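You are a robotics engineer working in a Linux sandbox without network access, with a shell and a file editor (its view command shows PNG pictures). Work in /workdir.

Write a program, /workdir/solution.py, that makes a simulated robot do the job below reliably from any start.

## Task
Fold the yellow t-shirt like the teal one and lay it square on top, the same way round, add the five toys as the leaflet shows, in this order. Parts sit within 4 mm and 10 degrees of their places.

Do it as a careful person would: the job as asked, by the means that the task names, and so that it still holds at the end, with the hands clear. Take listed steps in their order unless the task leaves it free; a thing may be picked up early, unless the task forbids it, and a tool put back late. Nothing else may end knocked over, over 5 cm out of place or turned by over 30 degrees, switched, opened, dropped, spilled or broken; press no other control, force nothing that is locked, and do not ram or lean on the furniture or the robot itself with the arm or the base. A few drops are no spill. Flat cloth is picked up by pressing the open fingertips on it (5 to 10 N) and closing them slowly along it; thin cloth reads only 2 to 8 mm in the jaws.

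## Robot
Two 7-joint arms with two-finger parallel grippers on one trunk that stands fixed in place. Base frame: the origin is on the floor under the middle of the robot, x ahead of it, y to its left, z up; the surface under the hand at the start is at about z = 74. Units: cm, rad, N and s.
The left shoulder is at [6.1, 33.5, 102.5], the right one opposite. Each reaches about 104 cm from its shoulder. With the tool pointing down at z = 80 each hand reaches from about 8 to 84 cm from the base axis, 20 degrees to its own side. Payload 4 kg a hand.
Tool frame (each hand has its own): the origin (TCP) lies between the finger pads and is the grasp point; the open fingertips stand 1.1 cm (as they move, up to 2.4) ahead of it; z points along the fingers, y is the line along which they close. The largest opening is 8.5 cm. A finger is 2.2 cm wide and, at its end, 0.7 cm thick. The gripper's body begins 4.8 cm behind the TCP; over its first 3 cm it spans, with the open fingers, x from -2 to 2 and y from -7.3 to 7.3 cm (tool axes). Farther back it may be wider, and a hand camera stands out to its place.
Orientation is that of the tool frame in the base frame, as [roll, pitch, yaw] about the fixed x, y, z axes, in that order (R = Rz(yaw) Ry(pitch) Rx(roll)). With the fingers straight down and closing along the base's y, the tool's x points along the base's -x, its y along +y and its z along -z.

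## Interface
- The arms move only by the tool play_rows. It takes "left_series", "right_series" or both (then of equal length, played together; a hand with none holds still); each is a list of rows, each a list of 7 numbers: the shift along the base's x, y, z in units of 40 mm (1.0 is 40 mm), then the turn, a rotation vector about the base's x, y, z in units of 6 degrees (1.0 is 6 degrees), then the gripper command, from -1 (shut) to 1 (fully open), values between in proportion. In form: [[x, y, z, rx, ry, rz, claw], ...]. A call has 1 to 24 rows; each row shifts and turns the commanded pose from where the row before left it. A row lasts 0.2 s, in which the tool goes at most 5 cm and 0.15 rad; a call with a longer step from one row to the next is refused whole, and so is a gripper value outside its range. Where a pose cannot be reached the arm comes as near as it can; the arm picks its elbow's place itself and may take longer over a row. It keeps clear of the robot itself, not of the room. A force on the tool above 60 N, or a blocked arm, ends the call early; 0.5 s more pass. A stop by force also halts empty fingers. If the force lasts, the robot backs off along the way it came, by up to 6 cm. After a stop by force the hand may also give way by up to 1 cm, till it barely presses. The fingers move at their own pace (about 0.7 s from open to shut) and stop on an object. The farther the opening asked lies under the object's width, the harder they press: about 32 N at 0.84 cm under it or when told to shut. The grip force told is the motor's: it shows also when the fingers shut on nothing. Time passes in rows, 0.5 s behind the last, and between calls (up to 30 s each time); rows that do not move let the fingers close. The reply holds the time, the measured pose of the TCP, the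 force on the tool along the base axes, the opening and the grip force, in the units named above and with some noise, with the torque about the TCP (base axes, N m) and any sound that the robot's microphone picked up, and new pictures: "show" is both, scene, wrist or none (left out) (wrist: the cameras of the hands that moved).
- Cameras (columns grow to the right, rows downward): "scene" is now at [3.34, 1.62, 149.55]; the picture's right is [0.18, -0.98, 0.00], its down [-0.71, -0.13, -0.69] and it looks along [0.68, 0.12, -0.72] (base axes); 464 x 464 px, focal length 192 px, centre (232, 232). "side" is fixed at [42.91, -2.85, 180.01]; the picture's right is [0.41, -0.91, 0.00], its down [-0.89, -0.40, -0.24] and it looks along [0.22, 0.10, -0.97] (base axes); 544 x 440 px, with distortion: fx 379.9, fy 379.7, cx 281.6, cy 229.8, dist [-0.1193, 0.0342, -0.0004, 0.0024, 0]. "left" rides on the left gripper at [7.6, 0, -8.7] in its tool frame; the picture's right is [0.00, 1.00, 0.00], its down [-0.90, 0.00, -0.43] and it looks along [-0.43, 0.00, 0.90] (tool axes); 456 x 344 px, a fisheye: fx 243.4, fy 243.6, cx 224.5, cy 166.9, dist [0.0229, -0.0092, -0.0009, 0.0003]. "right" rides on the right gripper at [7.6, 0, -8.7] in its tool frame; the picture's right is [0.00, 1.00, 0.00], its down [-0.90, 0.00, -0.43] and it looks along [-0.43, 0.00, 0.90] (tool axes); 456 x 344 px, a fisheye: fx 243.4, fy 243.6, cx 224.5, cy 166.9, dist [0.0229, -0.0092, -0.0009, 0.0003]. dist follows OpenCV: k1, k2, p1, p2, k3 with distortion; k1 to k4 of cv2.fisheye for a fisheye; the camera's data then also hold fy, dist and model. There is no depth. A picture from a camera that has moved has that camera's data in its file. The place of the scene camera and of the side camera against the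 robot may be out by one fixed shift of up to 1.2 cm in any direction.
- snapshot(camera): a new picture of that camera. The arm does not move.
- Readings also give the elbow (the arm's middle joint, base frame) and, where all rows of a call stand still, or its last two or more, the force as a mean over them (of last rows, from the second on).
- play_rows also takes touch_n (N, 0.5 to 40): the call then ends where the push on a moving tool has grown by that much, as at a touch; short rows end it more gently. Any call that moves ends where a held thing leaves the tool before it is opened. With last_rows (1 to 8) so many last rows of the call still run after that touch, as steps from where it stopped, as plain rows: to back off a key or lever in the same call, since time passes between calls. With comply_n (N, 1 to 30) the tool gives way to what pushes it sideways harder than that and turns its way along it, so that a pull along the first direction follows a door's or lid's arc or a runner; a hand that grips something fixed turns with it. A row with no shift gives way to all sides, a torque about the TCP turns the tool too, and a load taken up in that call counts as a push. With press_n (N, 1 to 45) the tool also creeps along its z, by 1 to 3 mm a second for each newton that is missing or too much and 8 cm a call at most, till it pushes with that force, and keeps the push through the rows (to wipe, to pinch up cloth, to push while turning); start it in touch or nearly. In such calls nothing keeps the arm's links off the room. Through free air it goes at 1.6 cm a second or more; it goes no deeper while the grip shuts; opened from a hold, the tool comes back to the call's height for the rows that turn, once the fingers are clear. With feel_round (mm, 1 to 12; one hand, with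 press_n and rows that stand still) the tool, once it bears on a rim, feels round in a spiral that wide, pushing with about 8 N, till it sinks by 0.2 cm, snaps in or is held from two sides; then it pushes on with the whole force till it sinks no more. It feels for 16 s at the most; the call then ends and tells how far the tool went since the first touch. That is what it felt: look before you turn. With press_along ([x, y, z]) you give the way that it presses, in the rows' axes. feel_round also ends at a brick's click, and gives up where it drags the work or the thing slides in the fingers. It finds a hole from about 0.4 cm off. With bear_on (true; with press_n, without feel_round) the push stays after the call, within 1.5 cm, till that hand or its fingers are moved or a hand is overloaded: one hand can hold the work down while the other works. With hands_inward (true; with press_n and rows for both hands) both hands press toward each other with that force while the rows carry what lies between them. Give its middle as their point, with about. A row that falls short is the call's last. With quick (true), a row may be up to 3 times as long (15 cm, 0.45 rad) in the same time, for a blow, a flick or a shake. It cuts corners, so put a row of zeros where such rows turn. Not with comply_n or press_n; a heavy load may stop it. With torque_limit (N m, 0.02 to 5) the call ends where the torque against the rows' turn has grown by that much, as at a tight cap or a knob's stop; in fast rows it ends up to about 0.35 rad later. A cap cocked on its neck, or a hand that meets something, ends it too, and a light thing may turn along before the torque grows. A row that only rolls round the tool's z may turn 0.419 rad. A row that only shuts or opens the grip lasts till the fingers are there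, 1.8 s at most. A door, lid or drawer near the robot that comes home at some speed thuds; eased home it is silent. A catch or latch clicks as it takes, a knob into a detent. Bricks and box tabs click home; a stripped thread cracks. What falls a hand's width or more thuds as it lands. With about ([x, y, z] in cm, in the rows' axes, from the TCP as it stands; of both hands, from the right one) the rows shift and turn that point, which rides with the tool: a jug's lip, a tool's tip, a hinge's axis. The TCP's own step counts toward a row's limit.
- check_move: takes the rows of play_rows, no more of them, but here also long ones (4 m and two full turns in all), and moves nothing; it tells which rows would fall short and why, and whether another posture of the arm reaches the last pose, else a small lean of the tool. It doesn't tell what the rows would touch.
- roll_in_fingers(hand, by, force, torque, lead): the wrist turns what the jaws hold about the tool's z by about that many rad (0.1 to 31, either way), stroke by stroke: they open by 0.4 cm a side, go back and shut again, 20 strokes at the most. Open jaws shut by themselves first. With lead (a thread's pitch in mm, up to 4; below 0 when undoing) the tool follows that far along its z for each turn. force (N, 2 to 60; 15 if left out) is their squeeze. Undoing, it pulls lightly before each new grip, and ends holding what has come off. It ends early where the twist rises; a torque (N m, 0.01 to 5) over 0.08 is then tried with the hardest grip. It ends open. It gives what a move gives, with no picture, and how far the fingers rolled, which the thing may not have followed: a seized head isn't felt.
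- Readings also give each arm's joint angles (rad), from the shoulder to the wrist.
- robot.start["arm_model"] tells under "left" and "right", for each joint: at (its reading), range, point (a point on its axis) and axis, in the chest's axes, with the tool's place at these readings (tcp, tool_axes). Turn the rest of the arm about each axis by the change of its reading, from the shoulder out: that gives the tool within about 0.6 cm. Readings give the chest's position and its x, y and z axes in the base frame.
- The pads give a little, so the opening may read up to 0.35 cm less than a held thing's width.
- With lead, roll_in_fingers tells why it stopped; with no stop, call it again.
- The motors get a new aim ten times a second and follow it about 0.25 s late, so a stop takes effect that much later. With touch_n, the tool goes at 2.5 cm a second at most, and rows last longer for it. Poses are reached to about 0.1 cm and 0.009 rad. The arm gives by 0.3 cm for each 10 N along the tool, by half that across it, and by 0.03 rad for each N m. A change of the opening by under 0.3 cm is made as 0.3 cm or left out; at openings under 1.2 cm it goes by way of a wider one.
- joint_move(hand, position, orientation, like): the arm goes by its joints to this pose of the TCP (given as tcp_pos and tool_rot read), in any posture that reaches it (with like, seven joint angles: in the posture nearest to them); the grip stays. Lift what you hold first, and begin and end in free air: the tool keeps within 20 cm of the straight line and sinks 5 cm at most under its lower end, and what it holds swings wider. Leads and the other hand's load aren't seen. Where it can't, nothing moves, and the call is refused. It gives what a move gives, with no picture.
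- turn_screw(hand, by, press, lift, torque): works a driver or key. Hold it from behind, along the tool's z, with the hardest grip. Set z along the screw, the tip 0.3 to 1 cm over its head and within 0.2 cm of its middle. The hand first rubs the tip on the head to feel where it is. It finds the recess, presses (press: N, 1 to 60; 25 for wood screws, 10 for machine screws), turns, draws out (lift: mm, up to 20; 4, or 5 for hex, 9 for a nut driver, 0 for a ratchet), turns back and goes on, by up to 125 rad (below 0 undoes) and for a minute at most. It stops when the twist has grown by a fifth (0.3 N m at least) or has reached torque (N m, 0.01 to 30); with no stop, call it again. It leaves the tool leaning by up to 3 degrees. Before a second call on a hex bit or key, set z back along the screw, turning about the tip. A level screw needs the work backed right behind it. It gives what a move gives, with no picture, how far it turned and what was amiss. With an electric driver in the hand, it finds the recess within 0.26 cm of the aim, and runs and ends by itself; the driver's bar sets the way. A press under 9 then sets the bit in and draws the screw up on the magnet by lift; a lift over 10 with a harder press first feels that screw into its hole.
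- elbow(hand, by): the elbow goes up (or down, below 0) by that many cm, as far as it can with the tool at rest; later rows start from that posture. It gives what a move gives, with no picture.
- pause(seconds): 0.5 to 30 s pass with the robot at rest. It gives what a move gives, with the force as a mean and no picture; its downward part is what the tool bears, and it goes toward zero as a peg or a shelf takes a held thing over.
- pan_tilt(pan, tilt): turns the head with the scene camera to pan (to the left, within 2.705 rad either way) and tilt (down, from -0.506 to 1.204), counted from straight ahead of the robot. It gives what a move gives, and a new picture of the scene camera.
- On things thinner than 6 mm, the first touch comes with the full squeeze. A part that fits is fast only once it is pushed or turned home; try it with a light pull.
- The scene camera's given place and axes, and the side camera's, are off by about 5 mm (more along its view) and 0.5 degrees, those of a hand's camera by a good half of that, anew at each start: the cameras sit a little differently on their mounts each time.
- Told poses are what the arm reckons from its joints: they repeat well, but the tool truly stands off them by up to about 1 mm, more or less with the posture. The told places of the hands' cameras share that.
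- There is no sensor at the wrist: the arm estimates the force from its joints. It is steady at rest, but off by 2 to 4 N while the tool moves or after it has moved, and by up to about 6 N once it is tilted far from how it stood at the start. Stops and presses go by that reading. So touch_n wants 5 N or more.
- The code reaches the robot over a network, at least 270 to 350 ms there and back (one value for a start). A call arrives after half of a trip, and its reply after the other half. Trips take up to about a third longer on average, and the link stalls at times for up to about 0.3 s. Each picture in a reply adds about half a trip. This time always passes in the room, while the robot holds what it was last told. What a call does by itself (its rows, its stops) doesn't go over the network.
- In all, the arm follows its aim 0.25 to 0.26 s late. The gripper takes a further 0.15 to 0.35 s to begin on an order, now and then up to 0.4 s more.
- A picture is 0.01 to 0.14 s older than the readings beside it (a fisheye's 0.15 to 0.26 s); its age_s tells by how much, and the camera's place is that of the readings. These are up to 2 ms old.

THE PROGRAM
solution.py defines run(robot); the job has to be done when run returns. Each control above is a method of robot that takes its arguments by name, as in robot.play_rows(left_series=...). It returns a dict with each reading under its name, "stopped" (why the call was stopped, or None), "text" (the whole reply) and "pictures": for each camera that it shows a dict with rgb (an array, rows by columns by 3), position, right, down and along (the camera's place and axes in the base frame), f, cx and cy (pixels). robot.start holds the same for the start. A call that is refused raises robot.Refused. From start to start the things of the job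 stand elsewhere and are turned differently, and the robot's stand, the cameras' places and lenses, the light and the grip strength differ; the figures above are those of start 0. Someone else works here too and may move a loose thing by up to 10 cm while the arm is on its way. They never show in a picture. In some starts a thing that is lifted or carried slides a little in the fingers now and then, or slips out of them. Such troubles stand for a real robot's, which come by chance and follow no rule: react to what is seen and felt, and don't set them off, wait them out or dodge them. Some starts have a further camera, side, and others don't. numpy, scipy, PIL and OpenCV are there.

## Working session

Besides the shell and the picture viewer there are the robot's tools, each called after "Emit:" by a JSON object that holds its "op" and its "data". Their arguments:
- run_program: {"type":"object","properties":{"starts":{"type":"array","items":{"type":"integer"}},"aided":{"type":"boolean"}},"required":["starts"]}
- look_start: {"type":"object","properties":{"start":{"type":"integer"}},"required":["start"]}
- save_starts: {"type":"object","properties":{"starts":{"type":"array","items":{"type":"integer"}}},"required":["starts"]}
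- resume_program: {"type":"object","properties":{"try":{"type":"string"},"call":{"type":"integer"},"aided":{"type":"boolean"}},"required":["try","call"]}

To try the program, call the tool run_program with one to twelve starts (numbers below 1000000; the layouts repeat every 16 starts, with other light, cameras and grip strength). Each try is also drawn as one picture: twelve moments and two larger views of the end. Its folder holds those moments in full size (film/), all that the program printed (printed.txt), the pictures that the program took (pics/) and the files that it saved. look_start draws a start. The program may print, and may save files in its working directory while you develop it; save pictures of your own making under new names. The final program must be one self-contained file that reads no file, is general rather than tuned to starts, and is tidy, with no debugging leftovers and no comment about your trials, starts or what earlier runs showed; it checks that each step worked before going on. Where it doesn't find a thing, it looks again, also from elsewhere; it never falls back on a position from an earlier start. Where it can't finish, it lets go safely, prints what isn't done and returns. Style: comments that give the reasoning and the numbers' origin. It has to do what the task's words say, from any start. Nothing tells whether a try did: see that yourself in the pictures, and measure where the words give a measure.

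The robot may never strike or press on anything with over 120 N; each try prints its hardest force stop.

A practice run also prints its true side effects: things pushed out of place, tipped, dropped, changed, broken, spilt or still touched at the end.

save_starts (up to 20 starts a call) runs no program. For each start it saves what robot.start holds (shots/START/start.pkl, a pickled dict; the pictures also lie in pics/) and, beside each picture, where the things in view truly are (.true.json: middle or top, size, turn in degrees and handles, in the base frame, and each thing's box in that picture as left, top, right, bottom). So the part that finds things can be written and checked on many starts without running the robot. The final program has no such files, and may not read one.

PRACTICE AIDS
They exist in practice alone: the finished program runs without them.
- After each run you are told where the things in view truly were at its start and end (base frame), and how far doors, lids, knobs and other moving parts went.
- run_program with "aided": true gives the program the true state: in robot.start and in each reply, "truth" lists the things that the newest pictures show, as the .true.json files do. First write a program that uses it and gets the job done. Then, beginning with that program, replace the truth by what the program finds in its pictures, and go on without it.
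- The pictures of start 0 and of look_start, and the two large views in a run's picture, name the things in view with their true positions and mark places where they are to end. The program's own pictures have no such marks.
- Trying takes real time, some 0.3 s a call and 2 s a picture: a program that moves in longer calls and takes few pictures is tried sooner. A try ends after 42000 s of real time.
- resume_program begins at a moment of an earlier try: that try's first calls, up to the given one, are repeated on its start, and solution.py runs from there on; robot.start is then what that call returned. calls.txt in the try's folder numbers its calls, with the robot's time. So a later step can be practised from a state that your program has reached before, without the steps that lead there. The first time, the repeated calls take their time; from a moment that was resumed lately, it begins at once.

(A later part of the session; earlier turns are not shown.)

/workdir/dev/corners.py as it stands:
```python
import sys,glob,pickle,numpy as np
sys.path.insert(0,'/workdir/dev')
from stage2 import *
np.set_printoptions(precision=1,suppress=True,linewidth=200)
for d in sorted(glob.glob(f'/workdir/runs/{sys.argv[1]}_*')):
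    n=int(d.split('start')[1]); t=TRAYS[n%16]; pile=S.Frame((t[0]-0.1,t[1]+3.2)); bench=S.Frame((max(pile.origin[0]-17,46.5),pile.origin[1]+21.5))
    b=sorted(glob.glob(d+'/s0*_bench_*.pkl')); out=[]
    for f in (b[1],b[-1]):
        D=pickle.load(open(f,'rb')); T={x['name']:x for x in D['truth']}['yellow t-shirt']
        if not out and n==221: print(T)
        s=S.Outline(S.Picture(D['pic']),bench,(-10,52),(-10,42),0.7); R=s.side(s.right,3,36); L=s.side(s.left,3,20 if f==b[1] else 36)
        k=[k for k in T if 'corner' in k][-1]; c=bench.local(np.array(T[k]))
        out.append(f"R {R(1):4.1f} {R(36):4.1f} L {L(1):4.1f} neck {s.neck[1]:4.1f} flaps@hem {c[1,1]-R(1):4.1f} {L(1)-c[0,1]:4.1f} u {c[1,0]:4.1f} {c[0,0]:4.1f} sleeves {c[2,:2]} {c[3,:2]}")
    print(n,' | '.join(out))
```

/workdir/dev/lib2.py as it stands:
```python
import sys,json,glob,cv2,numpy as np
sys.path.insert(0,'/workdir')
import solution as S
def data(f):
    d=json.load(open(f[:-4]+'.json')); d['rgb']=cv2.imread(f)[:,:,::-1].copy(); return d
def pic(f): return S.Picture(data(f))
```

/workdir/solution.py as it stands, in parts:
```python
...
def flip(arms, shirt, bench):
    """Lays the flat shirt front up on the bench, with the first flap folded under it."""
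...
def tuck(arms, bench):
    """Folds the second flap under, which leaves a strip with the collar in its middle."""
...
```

Emit:
{"op": "run_program", "data": {"starts": [301,285,221,283,289,275,302,300,286,297,288,293], "aided": true}}

```text
start 301: the program ran to its end; ended at 180 s after 70 calls; force stops 0; side effects: none; picture: runs/038_start301/film.png
truly, at the start (base frame, cm): yellow t-shirt middle [59.9, 46.6, 74.2], its own corners (two of the hem, then the upper outer ends) [[37.0, 29.6, 74.2], [36.5, 62.9, 74.2], [71.0, 72.0, 74.3], [71.7, 21.6, 74.3]], the middle of its top edge [80.2, 46.9, 74.2], 100% lying open; bubble bottle middle [72.1, -35.1, 78.6], turned -16.0 degrees; kaleidoscope middle [52.8, -26.3, 79.2], turned -175.0 degrees; dough tub middle [38.7, -28.2, 77.3], turned -15.0 degrees; sidewalk chalk middle [35.4, -34.0, 78.5], turned 68.0 degrees; bead tube middle [59.8, -30.8, 77.9], turned 9.0 degrees; folded teal t-shirt middle [49.9, 2.7, 75.4], turned -90.0 degrees; gift tray middle [50.0, -0.5, 75.8], turned -90.0 degrees; gift tray leaflet middle [82.0, -7.7, 87.3], turned -108.0 degrees
truly, at the end (base frame, cm): yellow t-shirt middle [48.7, 2.2, 77.9], its own corners (two of the hem, then the upper outer ends) [[56.0, 4.8, 76.8], [56.2, -3.6, 76.6], [55.0, 6.1, 77.4], [57.2, 0.6, 77.0]], the middle of its top edge [60.8, -0.1, 76.6], 28% lying open; bubble bottle middle [72.1, -35.1, 78.6], turned -16.0 degrees; kaleidoscope middle [52.8, -26.3, 79.2], turned -175.0 degrees; dough tub middle [38.7, -28.2, 77.3], turned -15.0 degrees; sidewalk chalk middle [35.4, -34.0, 78.5], turned 68.0 degrees; bead tube middle [59.8, -30.8, 77.9], turned 9.0 degrees; folded teal t-shirt middle [49.9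, 2.7, 75.4], turned -90.0 degrees; gift tray middle [50.0, -0.5, 75.8], turned -90.0 degrees; gift tray leaflet middle [82.0, -7.7, 87.3], turned -108.0 degrees
['its collar is off the middle by 2.6 cm', 'a part sticks out by 1.6 cm']

start 285: the program ran to its end; ended at 174 s after 70 calls; force stops 0; side effects: none; picture: runs/038_start285/film.png
truly, at the start (base frame, cm): yellow t-shirt middle [59.9, 46.6, 74.2], its own corners (two of the hem, then the upper outer ends) [[37.0, 29.6, 74.2], [36.5, 62.9, 74.2], [71.0, 72.0, 74.3], [71.7, 21.6, 74.3]], the middle of its top edge [80.2, 46.9, 74.2], 100% lying open; bubble bottle middle [72.1, -35.1, 78.6], turned -16.0 degrees; kaleidoscope middle [52.8, -26.3, 79.2], turned -175.0 degrees; dough tub middle [38.7, -28.2, 77.3], turned -15.0 degrees; sidewalk chalk middle [35.4, -34.0, 78.5], turned 68.0 degrees; bead tube middle [59.8, -30.8, 77.9], turned 9.0 degrees; folded teal t-shirt middle [49.9, 2.7, 75.4], turned -90.0 degrees; gift tray middle [50.0, -0.5, 75.8], turned -90.0 degrees
truly, at the end (base frame, cm): yellow t-shirt middle [48.7, 2.6, 78.0], its own corners (two of the hem, then the upper outer ends) [[54.5, 3.6, 76.9], [56.4, -1.0, 76.8], [53.6, 5.9, 78.8], [55.7, 0.4, 77.7]], the middle of its top edge [59.7, 2.7, 76.6], 27% lying open; bubble bottle middle [72.1, -35.1, 78.6], turned -16.0 degrees; kaleidoscope middle [52.8, -26.3, 79.2], turned -175.0 degrees; dough tub middle [38.7, -28.2, 77.3], turned -15.0 degrees; sidewalk chalk middle [35.4, -34.0, 78.5], turned 68.0 degrees; bead tube middle [59.8, -30.8, 77.9], turned 9.0 degrees; folded teal t-shirt middle [49.9, 2.7, 75.4], turned -90.0 degrees; gift tray middle [50.0, -0.5, 75.8], turned -90.0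 degrees; gift tray leaflet middle [82.0, -7.7, 87.3], turned -108.0 degrees
[]

start 221: the program ran to its end; ended at 213 s after 79 calls; force stops 0; side effects: none; picture: runs/038_start221/film.png
truly, at the start (base frame, cm): yellow t-shirt middle [59.9, 46.6, 74.2], its own corners (two of the hem, then the upper outer ends) [[37.0, 29.6, 74.2], [36.5, 62.9, 74.2], [71.0, 72.0, 74.3], [71.7, 21.6, 74.3]], the middle of its top edge [80.2, 46.9, 74.2], 100% lying open; bubble bottle middle [72.1, -35.1, 78.6], turned -16.0 degrees; kaleidoscope middle [52.8, -26.3, 79.2], turned -175.0 degrees; dough tub middle [38.7, -28.2, 77.3], turned -15.0 degrees; sidewalk chalk middle [35.4, -34.0, 78.5], turned 68.0 degrees; bead tube middle [59.8, -30.8, 77.9], turned 9.0 degrees; folded teal t-shirt middle [49.9, 2.7, 75.4], turned -90.0 degrees; gift tray middle [50.0, -0.5, 75.8], turned -90.0 degrees; gift tray leaflet middle [82.0, -7.7, 87.3], turned -108.0 degrees
truly, at the end (base frame, cm): yellow t-shirt middle [49.5, 2.2, 78.0], its own corners (two of the hem, then the upper outer ends) [[56.1, 5.7, 76.8], [58.7, -1.5, 76.7], [55.7, 6.7, 77.9], [57.4, -0.1, 78.4]], the middle of its top edge [60.1, -0.7, 76.6], 26% lying open; bubble bottle middle [72.1, -35.1, 78.6], turned -16.0 degrees; kaleidoscope middle [52.8, -26.3, 79.2], turned -175.0 degrees; dough tub middle [38.7, -28.2, 77.3], turned -15.0 degrees; sidewalk chalk middle [35.4, -34.0, 78.5], turned 68.0 degrees; bead tube middle [59.8, -30.8, 77.9], turned 9.0 degrees; folded teal t-shirt middle [49.9, 2.7, 75.4], turned -90.0 degrees; gift tray middle [50.0, -0.5, 75.8], turned -90.0 degrees; gift tray leaflet middle [82.0, -7.7, 87.3], turned -108.0 degrees
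['its collar is off the middle by 3.0 cm']

start 283: the program ran to its end; ended at 179 s after 70 calls; force stops 0; side effects: none; picture: runs/038_start283/film.png
truly, at the start (base frame, cm): yellow t-shirt middle [75.4, 28.4, 74.2], its own corners (two of the hem, then the upper outer ends) [[51.4, 13.0, 74.2], [53.2, 46.2, 74.2], [88.2, 53.0, 74.3], [85.6, 2.6, 74.3]], the middle of its top edge [95.7, 27.3, 74.2], 100% lying open; bubble bottle middle [51.0, -45.7, 78.6], turned -57.0 degrees; kaleidoscope middle [71.0, -46.6, 79.2], turned 56.0 degrees; dough tub middle [60.3, -43.7, 77.3], turned -53.0 degrees; sidewalk chalk middle [50.8, -52.1, 78.5], turned -1.0 degrees; bead tube middle [67.7, -55.6, 77.9], turned 83.0 degrees; gift tray middle [65.0, -20.5, 75.8], turned -90.0 degrees
truly, at the end (base frame, cm): yellow t-shirt middle [63.8, -16.5, 77.9], its own corners (two of the hem, then the upper outer ends) [[70.5, -14.4, 77.3], [70.8, -18.3, 77.1], [69.5, -14.9, 78.7], [71.0, -20.2, 78.1]], the middle of its top edge [75.4, -15.9, 76.6], 28% lying open; bubble bottle middle [51.0, -45.7, 78.6], turned -57.0 degrees; kaleidoscope middle [71.0, -46.6, 79.2], turned 56.0 degrees; dough tub middle [60.3, -43.7, 77.3], turned -53.0 degrees; sidewalk chalk middle [50.8, -52.1, 78.5], turned -1.0 degrees; bead tube middle [67.7, -55.6, 77.9], turned 83.0 degrees; folded teal t-shirt middle [64.9, -17.3, 75.4], turned -90.0 degrees; gift tray middle [65.0, -20.5, 75.8], turned -90.0 degrees; gift tray leaflet middle [97.3, -28.3, 87.3], turned -74.0 degrees
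[]

start 289: the program ran to its end; ended at 180 s after 69 calls; force stops 0; side effects: none; picture: runs/038_start289/film.png
truly, at the start (base frame, cm): yellow t-shirt middle [68.3, 42.2, 74.2], its own corners (two of the hem, then the upper outer ends) [[48.4, 21.8, 74.2], [42.6, 54.6, 74.2], [75.2, 69.1, 74.3], [84.0, 19.3, 74.3]], the middle of its top edge [88.3, 45.7, 74.2], 100% lying open; bubble bottle middle [49.7, -26.0, 78.6], turned -110.0 degrees; kaleidoscope middle [56.4, -28.3, 79.2], turned 142.0 degrees; dough tub middle [55.9, -39.9, 77.3], turned -32.0 degrees; sidewalk chalk middle [44.0, -27.5, 78.5], turned -125.0 degrees; bead tube middle [38.9, -38.1, 77.9], turned -78.0 degrees; folded teal t-shirt middle [54.9, -2.3, 75.4], turned -90.0 degrees; gift tray middle [55.0, -5.5, 75.8], turned -90.0 degrees
truly, at the end (base frame, cm): yellow t-shirt middle [54.0, -2.4, 77.8], its own corners (two of the hem, then the upper outer ends) [[60.1, -0.2, 77.2], [60.9, -4.9, 76.8], [60.4, 2.0, 77.7], [62.2, -3.8, 77.1]], the middle of its top edge [66.9, -3.0, 76.4], 30% lying open; bubble bottle middle [49.7, -26.0, 78.6], turned -110.0 degrees; kaleidoscope middle [56.4, -28.3, 79.2], turned 142.0 degrees; dough tub middle [55.9, -39.9, 77.3], turned -32.0 degrees; sidewalk chalk middle [44.0, -27.5, 78.5], turned -125.0 degrees; bead tube middle [38.9, -38.1, 77.9], turned -78.0 degrees; folded teal t-shirt middle [54.9, -2.3, 75.4], turned -90.0 degrees; gift tray middle [55.0, -5.5, 75.8], turned -90.0 degrees; gift tray leaflet middle [87.0, -12.3, 87.3], turned -101.0 degrees
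[]

start 275: the program ran to its end; ended at 206 s after 74 calls; force stops 0; side effects: none; picture: runs/038_start275/film.png
truly, at the start (base frame, cm): yellow t-shirt middle [67.3, 39.9, 74.2], its own corners (two of the hem, then the upper outer ends) [[45.5, 21.4, 74.2], [42.9, 54.6, 74.2], [76.8, 65.9, 74.3], [80.7, 15.6, 74.3]], the middle of its top edge [87.5, 41.4, 74.2], 100% lying open; bubble bottle middle [60.3, -37.1, 78.6], turned 83.0 degrees; kaleidoscope middle [53.8, -25.4, 79.2], turned -126.0 degrees; dough tub middle [47.9, -36.4, 77.3], turned -126.0 degrees; sidewalk chalk middle [60.3, -25.9, 78.5], turned -13.0 degrees; bead tube middle [43.6, -27.6, 77.9], turned -107.0 degrees; folded teal t-shirt middle [54.9, -2.3, 75.4], turned -90.0 degrees; gift tray middle [55.0, -5.5, 75.8], turned -90.0 degrees; smoke stack middle [74.0, -64.5, 75.5], turned -90.0 degrees
truly, at the end (base frame, cm): yellow t-shirt middle [52.9, -0.8, 77.8], its own corners (two of the hem, then the upper outer ends) [[58.2, 9.8, 74.5], [61.2, -2.6, 76.9], [56.2, 0.5, 77.0], [58.7, 2.5, 76.6]], the middle of its top edge [65.2, -1.3, 76.6], 31% lying open; bubble bottle middle [60.3, -37.1, 78.6], turned 83.0 degrees; kaleidoscope middle [53.8, -25.4, 79.2], turned -126.0 degrees; dough tub middle [47.9, -36.4, 77.3], turned -126.0 degrees; sidewalk chalk middle [60.3, -25.9, 78.5], turned -13.0 degrees; bead tube middle [43.6, -27.6, 77.9], turned -107.0 degrees; folded teal t-shirt middle [54.9, -2.3, 75.4], turned -90.0 degrees; gift tray middle [55.0, -5.5, 75.8], turned -90.0 degrees; gift tray leaflet middle [92.8, -10.5, 87.3], turned -88.0 degrees
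['an edge is off by 2.7 cm', 'a part sticks out by 1.6 cm']

start 302: the program ran to its end; ended at 174 s after 69 calls; force stops 0; side effects: none; picture: runs/038_start302/film.png
truly, at the start (base frame, cm): yellow t-shirt middle [58.8, 33.3, 74.2], its own corners (two of the hem, then the upper outer ends) [[38.1, 13.6, 74.2], [33.6, 46.6, 74.2], [66.8, 59.8, 74.3], [73.6, 9.8, 74.3]], the middle of its top edge [78.9, 36.0, 74.2], 100% lying open; bubble bottle middle [58.5, -50.2, 78.6], turned -57.0 degrees; kaleidoscope middle [61.1, -36.1, 79.2], turned -2.0 degrees; dough tub middle [41.4, -36.5, 77.3], turned 140.0 degrees; sidewalk chalk middle [34.9, -37.6, 78.5], turned 15.0 degrees; bead tube middle [50.1, -44.9, 77.9], turned 120.0 degrees; smoke stack middle [69.0, -74.5, 75.5], turned -90.0 degrees; engine boiler middle [62.0, -81.8, 76.7], turned -84.0 degrees; folded teal t-shirt middle [49.9, -12.3, 75.4], turned -90.0 degrees; engine cab middle [70.0, -82.5, 76.3], turned -98.0 degrees; gift tray middle [50.0, -15.5, 75.8], turned -90.0 degrees; blue wagon middle [79.0, -81.9, 75.5], turned -94.0 degrees
truly, at the end (base frame, cm): yellow t-shirt middle [48.6, -12.8, 78.1], its own corners (two of the hem, then the upper outer ends) [[53.7, -5.4, 77.4], [56.5, -14.9, 76.6], [54.7, -7.8, 76.8], [55.0, -13.5, 78.4]], the middle of its top edge [60.5, -15.5, 76.6], 28% lying open; bubble bottle middle [58.5, -50.2, 78.6], turned -57.0 degrees; kaleidoscope middle [61.1, -36.1, 79.2], turned -2.0 degrees; dough tub middle [41.4, -36.5, 77.3], turned 140.0 degrees; sidewalk chalk middle [34.9, -37.6, 78.5], turned 15.0 degrees; bead tube middle [50.1, -44.9, 77.9], turned 120.0 degrees; folded teal t-shirt middle [49.9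, -12.3, 75.4], turned -90.0 degrees; gift tray middle [50.0, -15.5, 75.8], turned -90.0 degrees; gift tray leaflet middle [82.6, -24.3, 87.3], turned -99.0 degrees
['its collar is off the middle by 2.8 cm']

start 300: the program ran to its end; ended at 225 s after 78 calls; force stops 0; side effects: none; picture: runs/038_start300/film.png
truly, at the start (base frame, cm): yellow t-shirt middle [56.4, 43.8, 74.2], its own corners (two of the hem, then the upper outer ends) [[32.2, 28.7, 74.2], [34.4, 61.9, 74.2], [69.5, 68.2, 74.3], [66.2, 17.9, 74.3]], the middle of its top edge [76.6, 42.4, 74.2], 100% lying open; bubble bottle middle [36.9, -30.4, 78.6], turned 52.0 degrees; kaleidoscope middle [43.7, -30.7, 79.2], turned -13.0 degrees; dough tub middle [63.3, -26.4, 77.3], turned -156.0 degrees; sidewalk chalk middle [59.1, -33.3, 78.5], turned 97.0 degrees; bead tube middle [53.4, -26.1, 77.9], turned -117.0 degrees; folded teal t-shirt middle [49.9, -2.3, 75.4], turned -90.0 degrees; gift tray middle [50.0, -5.5, 75.8], turned -90.0 degrees; gift tray leaflet middle [83.8, -14.6, 87.3], turned -102.0 degrees
truly, at the end (base frame, cm): yellow t-shirt middle [48.7, -2.4, 77.8], its own corners (two of the hem, then the upper outer ends) [[55.4, 0.4, 76.8], [56.7, -4.8, 76.8], [53.3, 3.0, 78.7], [56.1, -4.3, 78.0]], the middle of its top edge [60.8, -3.7, 76.6], 29% lying open; bubble bottle middle [36.9, -30.4, 78.6], turned 52.0 degrees; kaleidoscope middle [43.7, -30.7, 79.2], turned -13.0 degrees; dough tub middle [63.3, -26.4, 77.3], turned -156.0 degrees; sidewalk chalk middle [59.1, -33.3, 78.5], turned 97.0 degrees; bead tube middle [53.4, -26.1, 77.9], turned -117.0 degrees; folded teal t-shirt middle [49.9, -2.3, 75.4], turned -90.0 degrees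; gift tray middle [50.0, -5.5, 75.8], turned -90.0 degrees; gift tray leaflet middle [83.8, -14.6, 87.3], turned -102.0 degrees
[]

start 286: the program ran to its end; ended at 167 s after 70 calls; force stops 0; side effects: none; picture: runs/038_start286/film.png
truly, at the start (base frame, cm): yellow t-shirt middle [58.8, 33.3, 74.2], its own corners (two of the hem, then the upper outer ends) [[38.1, 13.6, 74.2], [33.6, 46.6, 74.2], [66.8, 59.8, 74.3], [73.6, 9.8, 74.3]], the middle of its top edge [78.9, 36.0, 74.2], 100% lying open; bubble bottle middle [58.5, -50.2, 78.6], turned -57.0 degrees; kaleidoscope middle [61.1, -36.1, 79.2], turned -2.0 degrees; dough tub middle [41.4, -36.5, 77.3], turned 140.0 degrees; sidewalk chalk middle [34.9, -37.6, 78.5], turned 15.0 degrees; bead tube middle [50.1, -44.9, 77.9], turned 120.0 degrees; smoke stack middle [69.0, -74.5, 75.5], turned -90.0 degrees; folded teal t-shirt middle [49.9, -12.3, 75.4], turned -90.0 degrees; engine boiler middle [62.0, -81.8, 76.7], turned -84.0 degrees; engine cab middle [70.0, -82.5, 76.3], turned -98.0 degrees; gift tray middle [50.0, -15.5, 75.8], turned -90.0 degrees; blue wagon middle [79.0, -81.9, 75.5], turned -94.0 degrees; gift tray leaflet middle [82.6, -24.3, 87.3], turned -99.0 degrees
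truly, at the end (base frame, cm): yellow t-shirt middle [49.1, -12.3, 77.9], its own corners (two of the hem, then the upper outer ends) [[55.5, -8.6, 77.4], [57.2, -15.1, 76.6], [53.7, -7.5, 78.7], [56.2, -15.7, 78.6]], the middle of its top edge [61.3, -14.1, 76.6], 29% lying open; bubble bottle middle [58.5, -50.2, 78.6], turned -57.0 degrees; kaleidoscope middle [61.1, -36.1, 79.2], turned -2.0 degrees; dough tub middle [41.4, -36.5, 77.3], turned 140.0 degrees; sidewalk chalk middle [34.9, -37.6, 78.5], turned 15.0 degrees; bead tube middle [50.1, -44.9, 77.9], turned 120.0 degrees; folded teal t-shirt middle [49.9, -12.3, 75.4], turned -90.0 degrees; gift tray middle [50.0, -15.5, 75.8], turned -90.0 degrees; gift tray leaflet middle [82.6, -24.3, 87.3], turned -99.0 degrees
[]

start 297: the program ran to its end; ended at 174 s after 69 calls; force stops 0; side effects: none; picture: runs/038_start297/film.png
truly, at the start (base frame, cm): yellow t-shirt middle [73.8, 36.0, 74.2], its own corners (two of the hem, then the upper outer ends) [[50.2, 20.0, 74.2], [51.1, 53.3, 74.2], [86.0, 60.9, 74.3], [84.5, 10.5, 74.3]], the middle of its top edge [94.1, 35.4, 74.2], 100% lying open; bubble bottle middle [50.0, -30.4, 78.6], turned 4.0 degrees; kaleidoscope middle [59.1, -33.3, 79.2], turned 80.0 degrees; dough tub middle [64.9, -41.5, 77.3], turned -106.0 degrees; sidewalk chalk middle [72.1, -37.7, 78.5], turned -121.0 degrees; bead tube middle [79.3, -43.6, 77.9], turned -14.0 degrees; folded teal t-shirt middle [59.9, -7.3, 75.4], turned -90.0 degrees; gift tray middle [60.0, -10.5, 75.8], turned -90.0 degrees
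truly, at the end (base frame, cm): yellow t-shirt middle [58.7, -6.3, 78.0], its own corners (two of the hem, then the upper outer ends) [[64.0, -0.8, 76.6], [66.7, -8.0, 77.0], [64.2, -3.1, 76.8], [65.6, -4.6, 76.8]], the middle of its top edge [70.2, -5.8, 76.6], 30% lying open; bubble bottle middle [50.0, -30.4, 78.6], turned 4.0 degrees; kaleidoscope middle [59.1, -33.3, 79.2], turned 80.0 degrees; dough tub middle [64.9, -41.5, 77.3], turned -106.0 degrees; sidewalk chalk middle [72.1, -37.7, 78.5], turned -121.0 degrees; bead tube middle [79.3, -43.6, 77.9], turned -14.0 degrees; folded teal t-shirt middle [59.9, -7.3, 75.4], turned -90.0 degrees; gift tray middle [60.0, -10.5, 75.8], turned -90.0 degrees; gift tray leaflet middle [91.7, -16.9, 87.3], turned -84.0 degrees
['an edge is off by 3.3 cm', 'its size is off by 3.1 cm', 'a part sticks out by 1.8 cm']

start 288: the program ran to its end; ended at 185 s after 69 calls; force stops 0; side effects: none; picture: runs/038_start288/film.png
truly, at the start (base frame, cm): yellow t-shirt middle [77.9, 41.2, 74.2], its own corners (two of the hem, then the upper outer ends) [[54.2, 25.4, 74.2], [55.4, 58.7, 74.2], [90.2, 66.0, 74.3], [88.5, 15.6, 74.3]], the middle of its top edge [98.1, 40.5, 74.2], 100% lying open; bubble bottle middle [62.8, -26.8, 78.6], turned 46.0 degrees; kaleidoscope middle [76.6, -32.7, 79.2], turned 96.0 degrees; dough tub middle [51.0, -34.8, 77.3], turned 103.0 degrees; sidewalk chalk middle [72.3, -27.2, 78.5], turned -17.0 degrees; bead tube middle [64.9, -35.9, 77.9], turned -39.0 degrees; gift tray middle [65.0, -5.5, 75.8], turned -90.0 degrees; folded teal t-shirt middle [64.9, -2.3, 75.4], turned -90.0 degrees
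truly, at the end (base frame, cm): yellow t-shirt middle [63.8, -2.4, 78.1], its own corners (two of the hem, then the upper outer ends) [[71.1, 1.8, 76.8], [71.0, -4.7, 77.2], [69.8, 2.5, 77.7], [70.5, -5.9, 78.4]], the middle of its top edge [76.1, -2.4, 76.7], 28% lying open; bubble bottle middle [62.8, -26.8, 78.6], turned 46.0 degrees; kaleidoscope middle [76.6, -32.7, 79.2], turned 96.0 degrees; dough tub middle [51.0, -34.8, 77.3], turned 103.0 degrees; sidewalk chalk middle [72.3, -27.2, 78.5], turned -17.0 degrees; bead tube middle [64.9, -35.9, 77.9], turned -39.0 degrees; folded teal t-shirt middle [64.9, -2.3, 75.4], turned -90.0 degrees; gift tray middle [65.0, -5.5, 75.8], turned -90.0 degrees; gift tray leaflet middle [97.6, -9.5, 87.3], turned -102.0 degrees
[]

start 293: the program ran to its end; ended at 172 s after 70 calls; force stops 0; side effects: none; picture: runs/038_start293/film.png
truly, at the start (base frame, cm): yellow t-shirt middle [72.8, 36.1, 74.2], its own corners (two of the hem, then the upper outer ends) [[50.2, 18.8, 74.2], [49.1, 52.0, 74.2], [83.5, 61.7, 74.3], [85.1, 11.3, 74.3]], the middle of its top edge [93.1, 36.8, 74.2], 100% lying open; bubble bottle middle [75.5, -45.8, 78.6], turned 70.0 degrees; kaleidoscope middle [46.2, -46.8, 79.2], turned 7.0 degrees; dough tub middle [58.5, -46.2, 77.3], turned 87.0 degrees; sidewalk chalk middle [54.5, -39.2, 78.5], turned -77.0 degrees; bead tube middle [73.0, -38.0, 77.9], turned 54.0 degrees; folded teal t-shirt middle [59.9, -12.3, 75.4], turned -90.0 degrees; gift tray middle [60.0, -15.5, 75.8], turned -90.0 degrees
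truly, at the end (base frame, cm): yellow t-shirt middle [59.5, -12.1, 77.9], its own corners (two of the hem, then the upper outer ends) [[66.8, -9.0, 77.9], [68.0, -14.1, 76.7], [64.7, -6.8, 79.0], [65.9, -17.3, 78.6]], the middle of its top edge [71.4, -12.6, 76.6], 28% lying open; bubble bottle middle [75.5, -45.8, 78.6], turned 70.0 degrees; kaleidoscope middle [46.2, -46.8, 79.2], turned 7.0 degrees; dough tub middle [58.5, -46.2, 77.3], turned 87.0 degrees; sidewalk chalk middle [54.5, -39.2, 78.5], turned -77.0 degrees; bead tube middle [73.0, -38.0, 77.9], turned 54.0 degrees; folded teal t-shirt middle [59.9, -12.3, 75.4], turned -90.0 degrees; gift tray middle [60.0, -15.5, 75.8], turned -90.0 degrees; gift tray leaflet middle [90.3, -21.0, 87.3], turned -92.0 degrees
[]
```

```bash
cd /workdir; cp dev/sol_035.py solution.py; python3 dev/shear.py 038; python3 dev/corners.py 038 | grep -v name; grep -c "left point" runs/038_*/log.txt | tr '\n' ' '; for s in flip tuck; do python3 dev/stage2.py 038 $s 6; done; python3 dev/stage2.py 038 end 4; python3 -c "
import cv2,numpy as np
a=cv2.imread('view/flip.png'); b=cv2.imread('view/tuck.png'); h=a.shape[0]//2
im=np.vstack([a[:h],b[:h],a[h:],b[h:]]); cv2.imwrite('view/r1.png',cv2.resize(im,None,fx=0.75,fy=0.75,interpolation=cv2.INTER_AREA))"
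```

```text
        f_righ  f_yaw  f_hem    yaw    off    wid  taper    hem   tips    cac   coff    len   Ecac  Eneck Eneck_     EL     ER  Enear   Emid    Ewn    Ewf     Eu   Erel
038  221    8.8    2.0   -2.4    3.4   -1.3   16.4    0.1   -4.8   -1.3   -3.2   -1.5   42.1   -6.8   -2.8   10.1    4.1   -7.6   -1.0   -0.7   16.1   19.4  -10.2   -1.8
038  275   10.4   -2.7   -6.5   -3.2    0.0   18.0   -1.7   -4.0    2.1    2.9   -0.7   42.0    1.4    1.4    9.4   -4.5    1.9    1.6    2.1   21.1   19.3  -12.0   -0.6
038  283    9.4   -3.4   -5.6   -3.2    0.5   16.2    0.2   -1.6   -1.0   -0.3    0.4   42.0    0.8    1.4    9.4    4.0   -1.7   -1.0    0.8   16.6   18.2  -11.8    0.3
038  285    9.3   -0.2   -5.2    1.0   -0.2   16.4    0.6   -2.7   -2.0   -2.3    0.4   42.2   -1.4   -0.2    8.7    3.5   -4.0    1.1   -0.2   17.1   19.2  -11.4    0.0
038  286    9.7    1.4   -1.4    2.8   -1.2   16.9   -1.1   -5.5   -1.8   -3.5   -1.0   41.7   -2.3   -2.0   10.2    0.3   -2.7    1.1   -0.3   17.1   17.9  -10.8   -1.4
038  288   10.4   -1.4   -5.2    1.0    0.3   15.9    1.1   -1.5    1.1   -1.4   -0.3   42.2   -5.2   -0.0   10.0    3.4   -4.3   -3.7    0.3   16.1   18.2  -11.6   -0.3
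038  289    9.8    2.6    1.8    2.6   -0.4   16.6    0.7   -0.4   -0.5   -2.1   -0.3   41.4   -2.9   -1.2   10.4    5.5   -3.7   -0.1   -0.8   16.7   19.3  -11.6   -0.6
038  293   10.4   -0.5   -4.4    1.9    0.2   16.0    0.2   -2.5    0.2    0.0   -0.3   42.1   -2.1   -0.2   10.8    3.7   -5.1    0.5    0.0   15.7   18.1  -10.4    0.0
038  297   10.6   -0.5   -2.9    1.4   -0.7   16.5    1.9   -4.2    0.7   -0.5   -0.8   42.0    1.9    1.6    9.5    5.9   -2.2    3.4    0.9   18.8   21.0  -11.6   -0.3
038  300    9.7    1.0   -2.2    3.2   -0.3   16.7    0.3   -3.6    3.1   -3.4   -1.0   42.4   -5.3   -1.6   10.1   -0.9   -3.0    0.7   -0.1   17.4   18.0  -11.8   -1.1
038  301   10.1    2.8    1.1    4.9   -1.1   16.2    0.4   -4.5   -0.7   -2.2   -0.9   42.3   -7.2   -2.4    9.7    2.8  -11.5   -2.6    0.3   15.9   19.9  -11.2   -1.8
038  302    8.7    2.5   -3.1    2.5   -1.1   15.6    2.3    0.8    1.7    1.2   -1.5   41.6   -3.3   -2.4    9.7    2.5   -9.9   -1.9    0.6   16.4   19.9  -11.0   -1.9
mean        9.8    0.3   -3.0    1.5   -0.4   16.4    0.4   -2.9    0.1   -1.2   -0.6   42.0   -2.7   -0.7    9.8    2.5   -4.5   -0.2    0.2   17.1   19.0  -11.3   -0.8
sd          0.6    2.0    2.5    2.4    0.6    0.6    1.1    1.8    1.6    1.9    0.6    0.3    2.9    1.5    0.5    2.8    3.5    1.9    0.8    1.4    0.9    0.6    0.7
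Ecac       0.30  -0.66  -0.50  -0.76   0.42   0.41  -0.11   0.07   0.04   0.59   0.42  -0.25   1.00   0.84  -0.38  -0.08   0.73   0.68   0.59   0.65   0.17  -0.43   0.64
Eneck      0.57  -0.88  -0.64  -0.82   0.74   0.32  -0.08   0.06   0.17   0.55   0.63   0.14   0.84   1.00  -0.37  -0.03   0.75   0.44   0.65   0.56   0.07  -0.60   0.85
Erel       0.45  -0.78  -0.55  -0.66   0.86   0.06  -0.03   0.21  -0.07   0.26   0.89   0.14   0.64   0.85  -0.19   0.21   0.64   0.31   0.23   0.17  -0.24  -0.42   1.00
221 R -2.2 -1.0 L 20.4 neck  7.8 flaps@hem  8.7  3.0 u -0.1  0.6 sleeves [34.7 15.1] [34.5 24.7] | R -2.2 -0.1 L 14.4 neck  7.2 flaps@hem  7.0  5.2 u -2.0 -0.4 sleeves [31.8 17. ] [34.3  1.8]
275 R  0.2 -1.4 L 19.8 neck  9.0 flaps@hem  7.0  2.7 u -0.9  0.6 sleeves [35.  12.8] [32.3 26.8] | R  1.2 -0.1 L 20.9 neck  8.4 flaps@hem  8.4 -0.9 u -2.2 -0.2 sleeves [32.4 16.1] [29.6  4.5]
283 R -0.6 -2.7 L 18.5 neck  6.8 flaps@hem  8.8  0.8 u -1.0  0.3 sleeves [34.6 13.1] [30.1 30.6] | R -0.0 -2.2 L 16.1 neck  6.4 flaps@hem  7.6  5.5 u -2.4 -1.1 sleeves [32.  14.2] [31.9  0. ]
285 R -1.5 -1.6 L 21.5 neck  7.6 flaps@hem  5.8  2.1 u -1.8 -0.2 sleeves [33.5 13.2] [33.8 25.4] | R -1.4 -1.0 L 14.8 neck  7.2 flaps@hem  5.5  7.3 u -3.2 -0.9 sleeves [30.1 14.4] [33.   1.8]
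286 R -2.8 -1.9 L 20.6 neck  7.8 flaps@hem  8.0  2.9 u -0.2  0.9 sleeves [34.7 13.4] [34.1 25.6] | R -3.1 -0.6 L 14.5 neck  6.6 flaps@hem  5.5  6.1 u -3.0 -0.7 sleeves [30.4 15.9] [33.1  1.9]
288 R -1.0 -1.8 L 19.4 neck  8.6 flaps@hem  8.1  1.2 u -0.7 -0.2 sleeves [35.2 12.4] [32.3 26. ] | R -0.3 -0.4 L 15.1 neck  8.2 flaps@hem  7.2  5.6 u -2.3 -2.1 sleeves [32.6 15.3] [32.4  2.6]
289 R -3.0 -1.3 L 20.0 neck  8.4 flaps@hem  6.1  0.0 u  1.0  0.3 sleeves [37.3 11.5] [34.7 25.3] | R -2.1 -0.6 L 14.2 neck  7.6 flaps@hem  6.3  7.0 u -0.8  0.9 sleeves [33.7 14.6] [34.1  2.2]
293 R -2.3 -2.6 L 21.0 neck  7.8 flaps@hem  8.4  0.4 u  0.4  0.3 sleeves [35.8 12.2] [33.9 25.6] | R -2.2 -1.2 L 13.6 neck  7.2 flaps@hem  7.6  6.4 u -1.7 -0.8 sleeves [32.4 15.2] [33.4  1.4]
297 R -1.1 -1.4 L 18.9 neck  9.2 flaps@hem  7.6  3.0 u  0.7  1.5 sleeves [36.4 12.1] [33.2 25.3] | R  0.6  0.2 L 16.6 neck  8.6 flaps@hem  8.3 -0.3 u -1.6 -0.1 sleeves [32.6 16.2] [31.7  3.5]
300 R -2.5 -2.0 L 21.1 neck  7.8 flaps@hem  7.4  3.9 u  0.5  2.1 sleeves [35.4 13.3] [32.9 27.3] | R -2.6 -0.9 L 13.9 neck  7.6 flaps@hem  6.9  6.8 u -0.9  0.2 sleeves [32.6 15.8] [33.9  4.1]
301 R -2.2 -0.5 L 21.4 neck  9.6 flaps@hem  7.5  0.6 u  0.5 -0.1 sleeves [35.5 14.1] [33.9 26.9] | R -1.6  1.2 L 14.5 neck  8.8 flaps@hem  6.5  6.6 u -2.2 -0.7 sleeves [31.3 17.7] [34.3  3.1]
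302 R -1.3  0.1 L 20.2 neck  8.8 flaps@hem  4.7  3.4 u -2.2 -0.3 sleeves [32.8 14.4] [32.2 23.8] | R  0.7  0.8 L 15.4 neck  8.4 flaps@hem  9.2 -0.3 u -1.3 -1.0 sleeves [32.6 17.3] [30.   3.3]
runs/038_start221/log.txt:4 runs/038_start275/log.txt:1 runs/038_start283/log.txt:1 runs/038_start285/log.txt:1 runs/038_start286/log.txt:1 runs/038_start288/log.txt:1 runs/038_start289/log.txt:1 runs/038_start293/log.txt:1 runs/038_start297/log.txt:1 runs/038_start300/log.txt:4 runs/038_start301/log.txt:1 runs/038_start302/log.txt:1 
```

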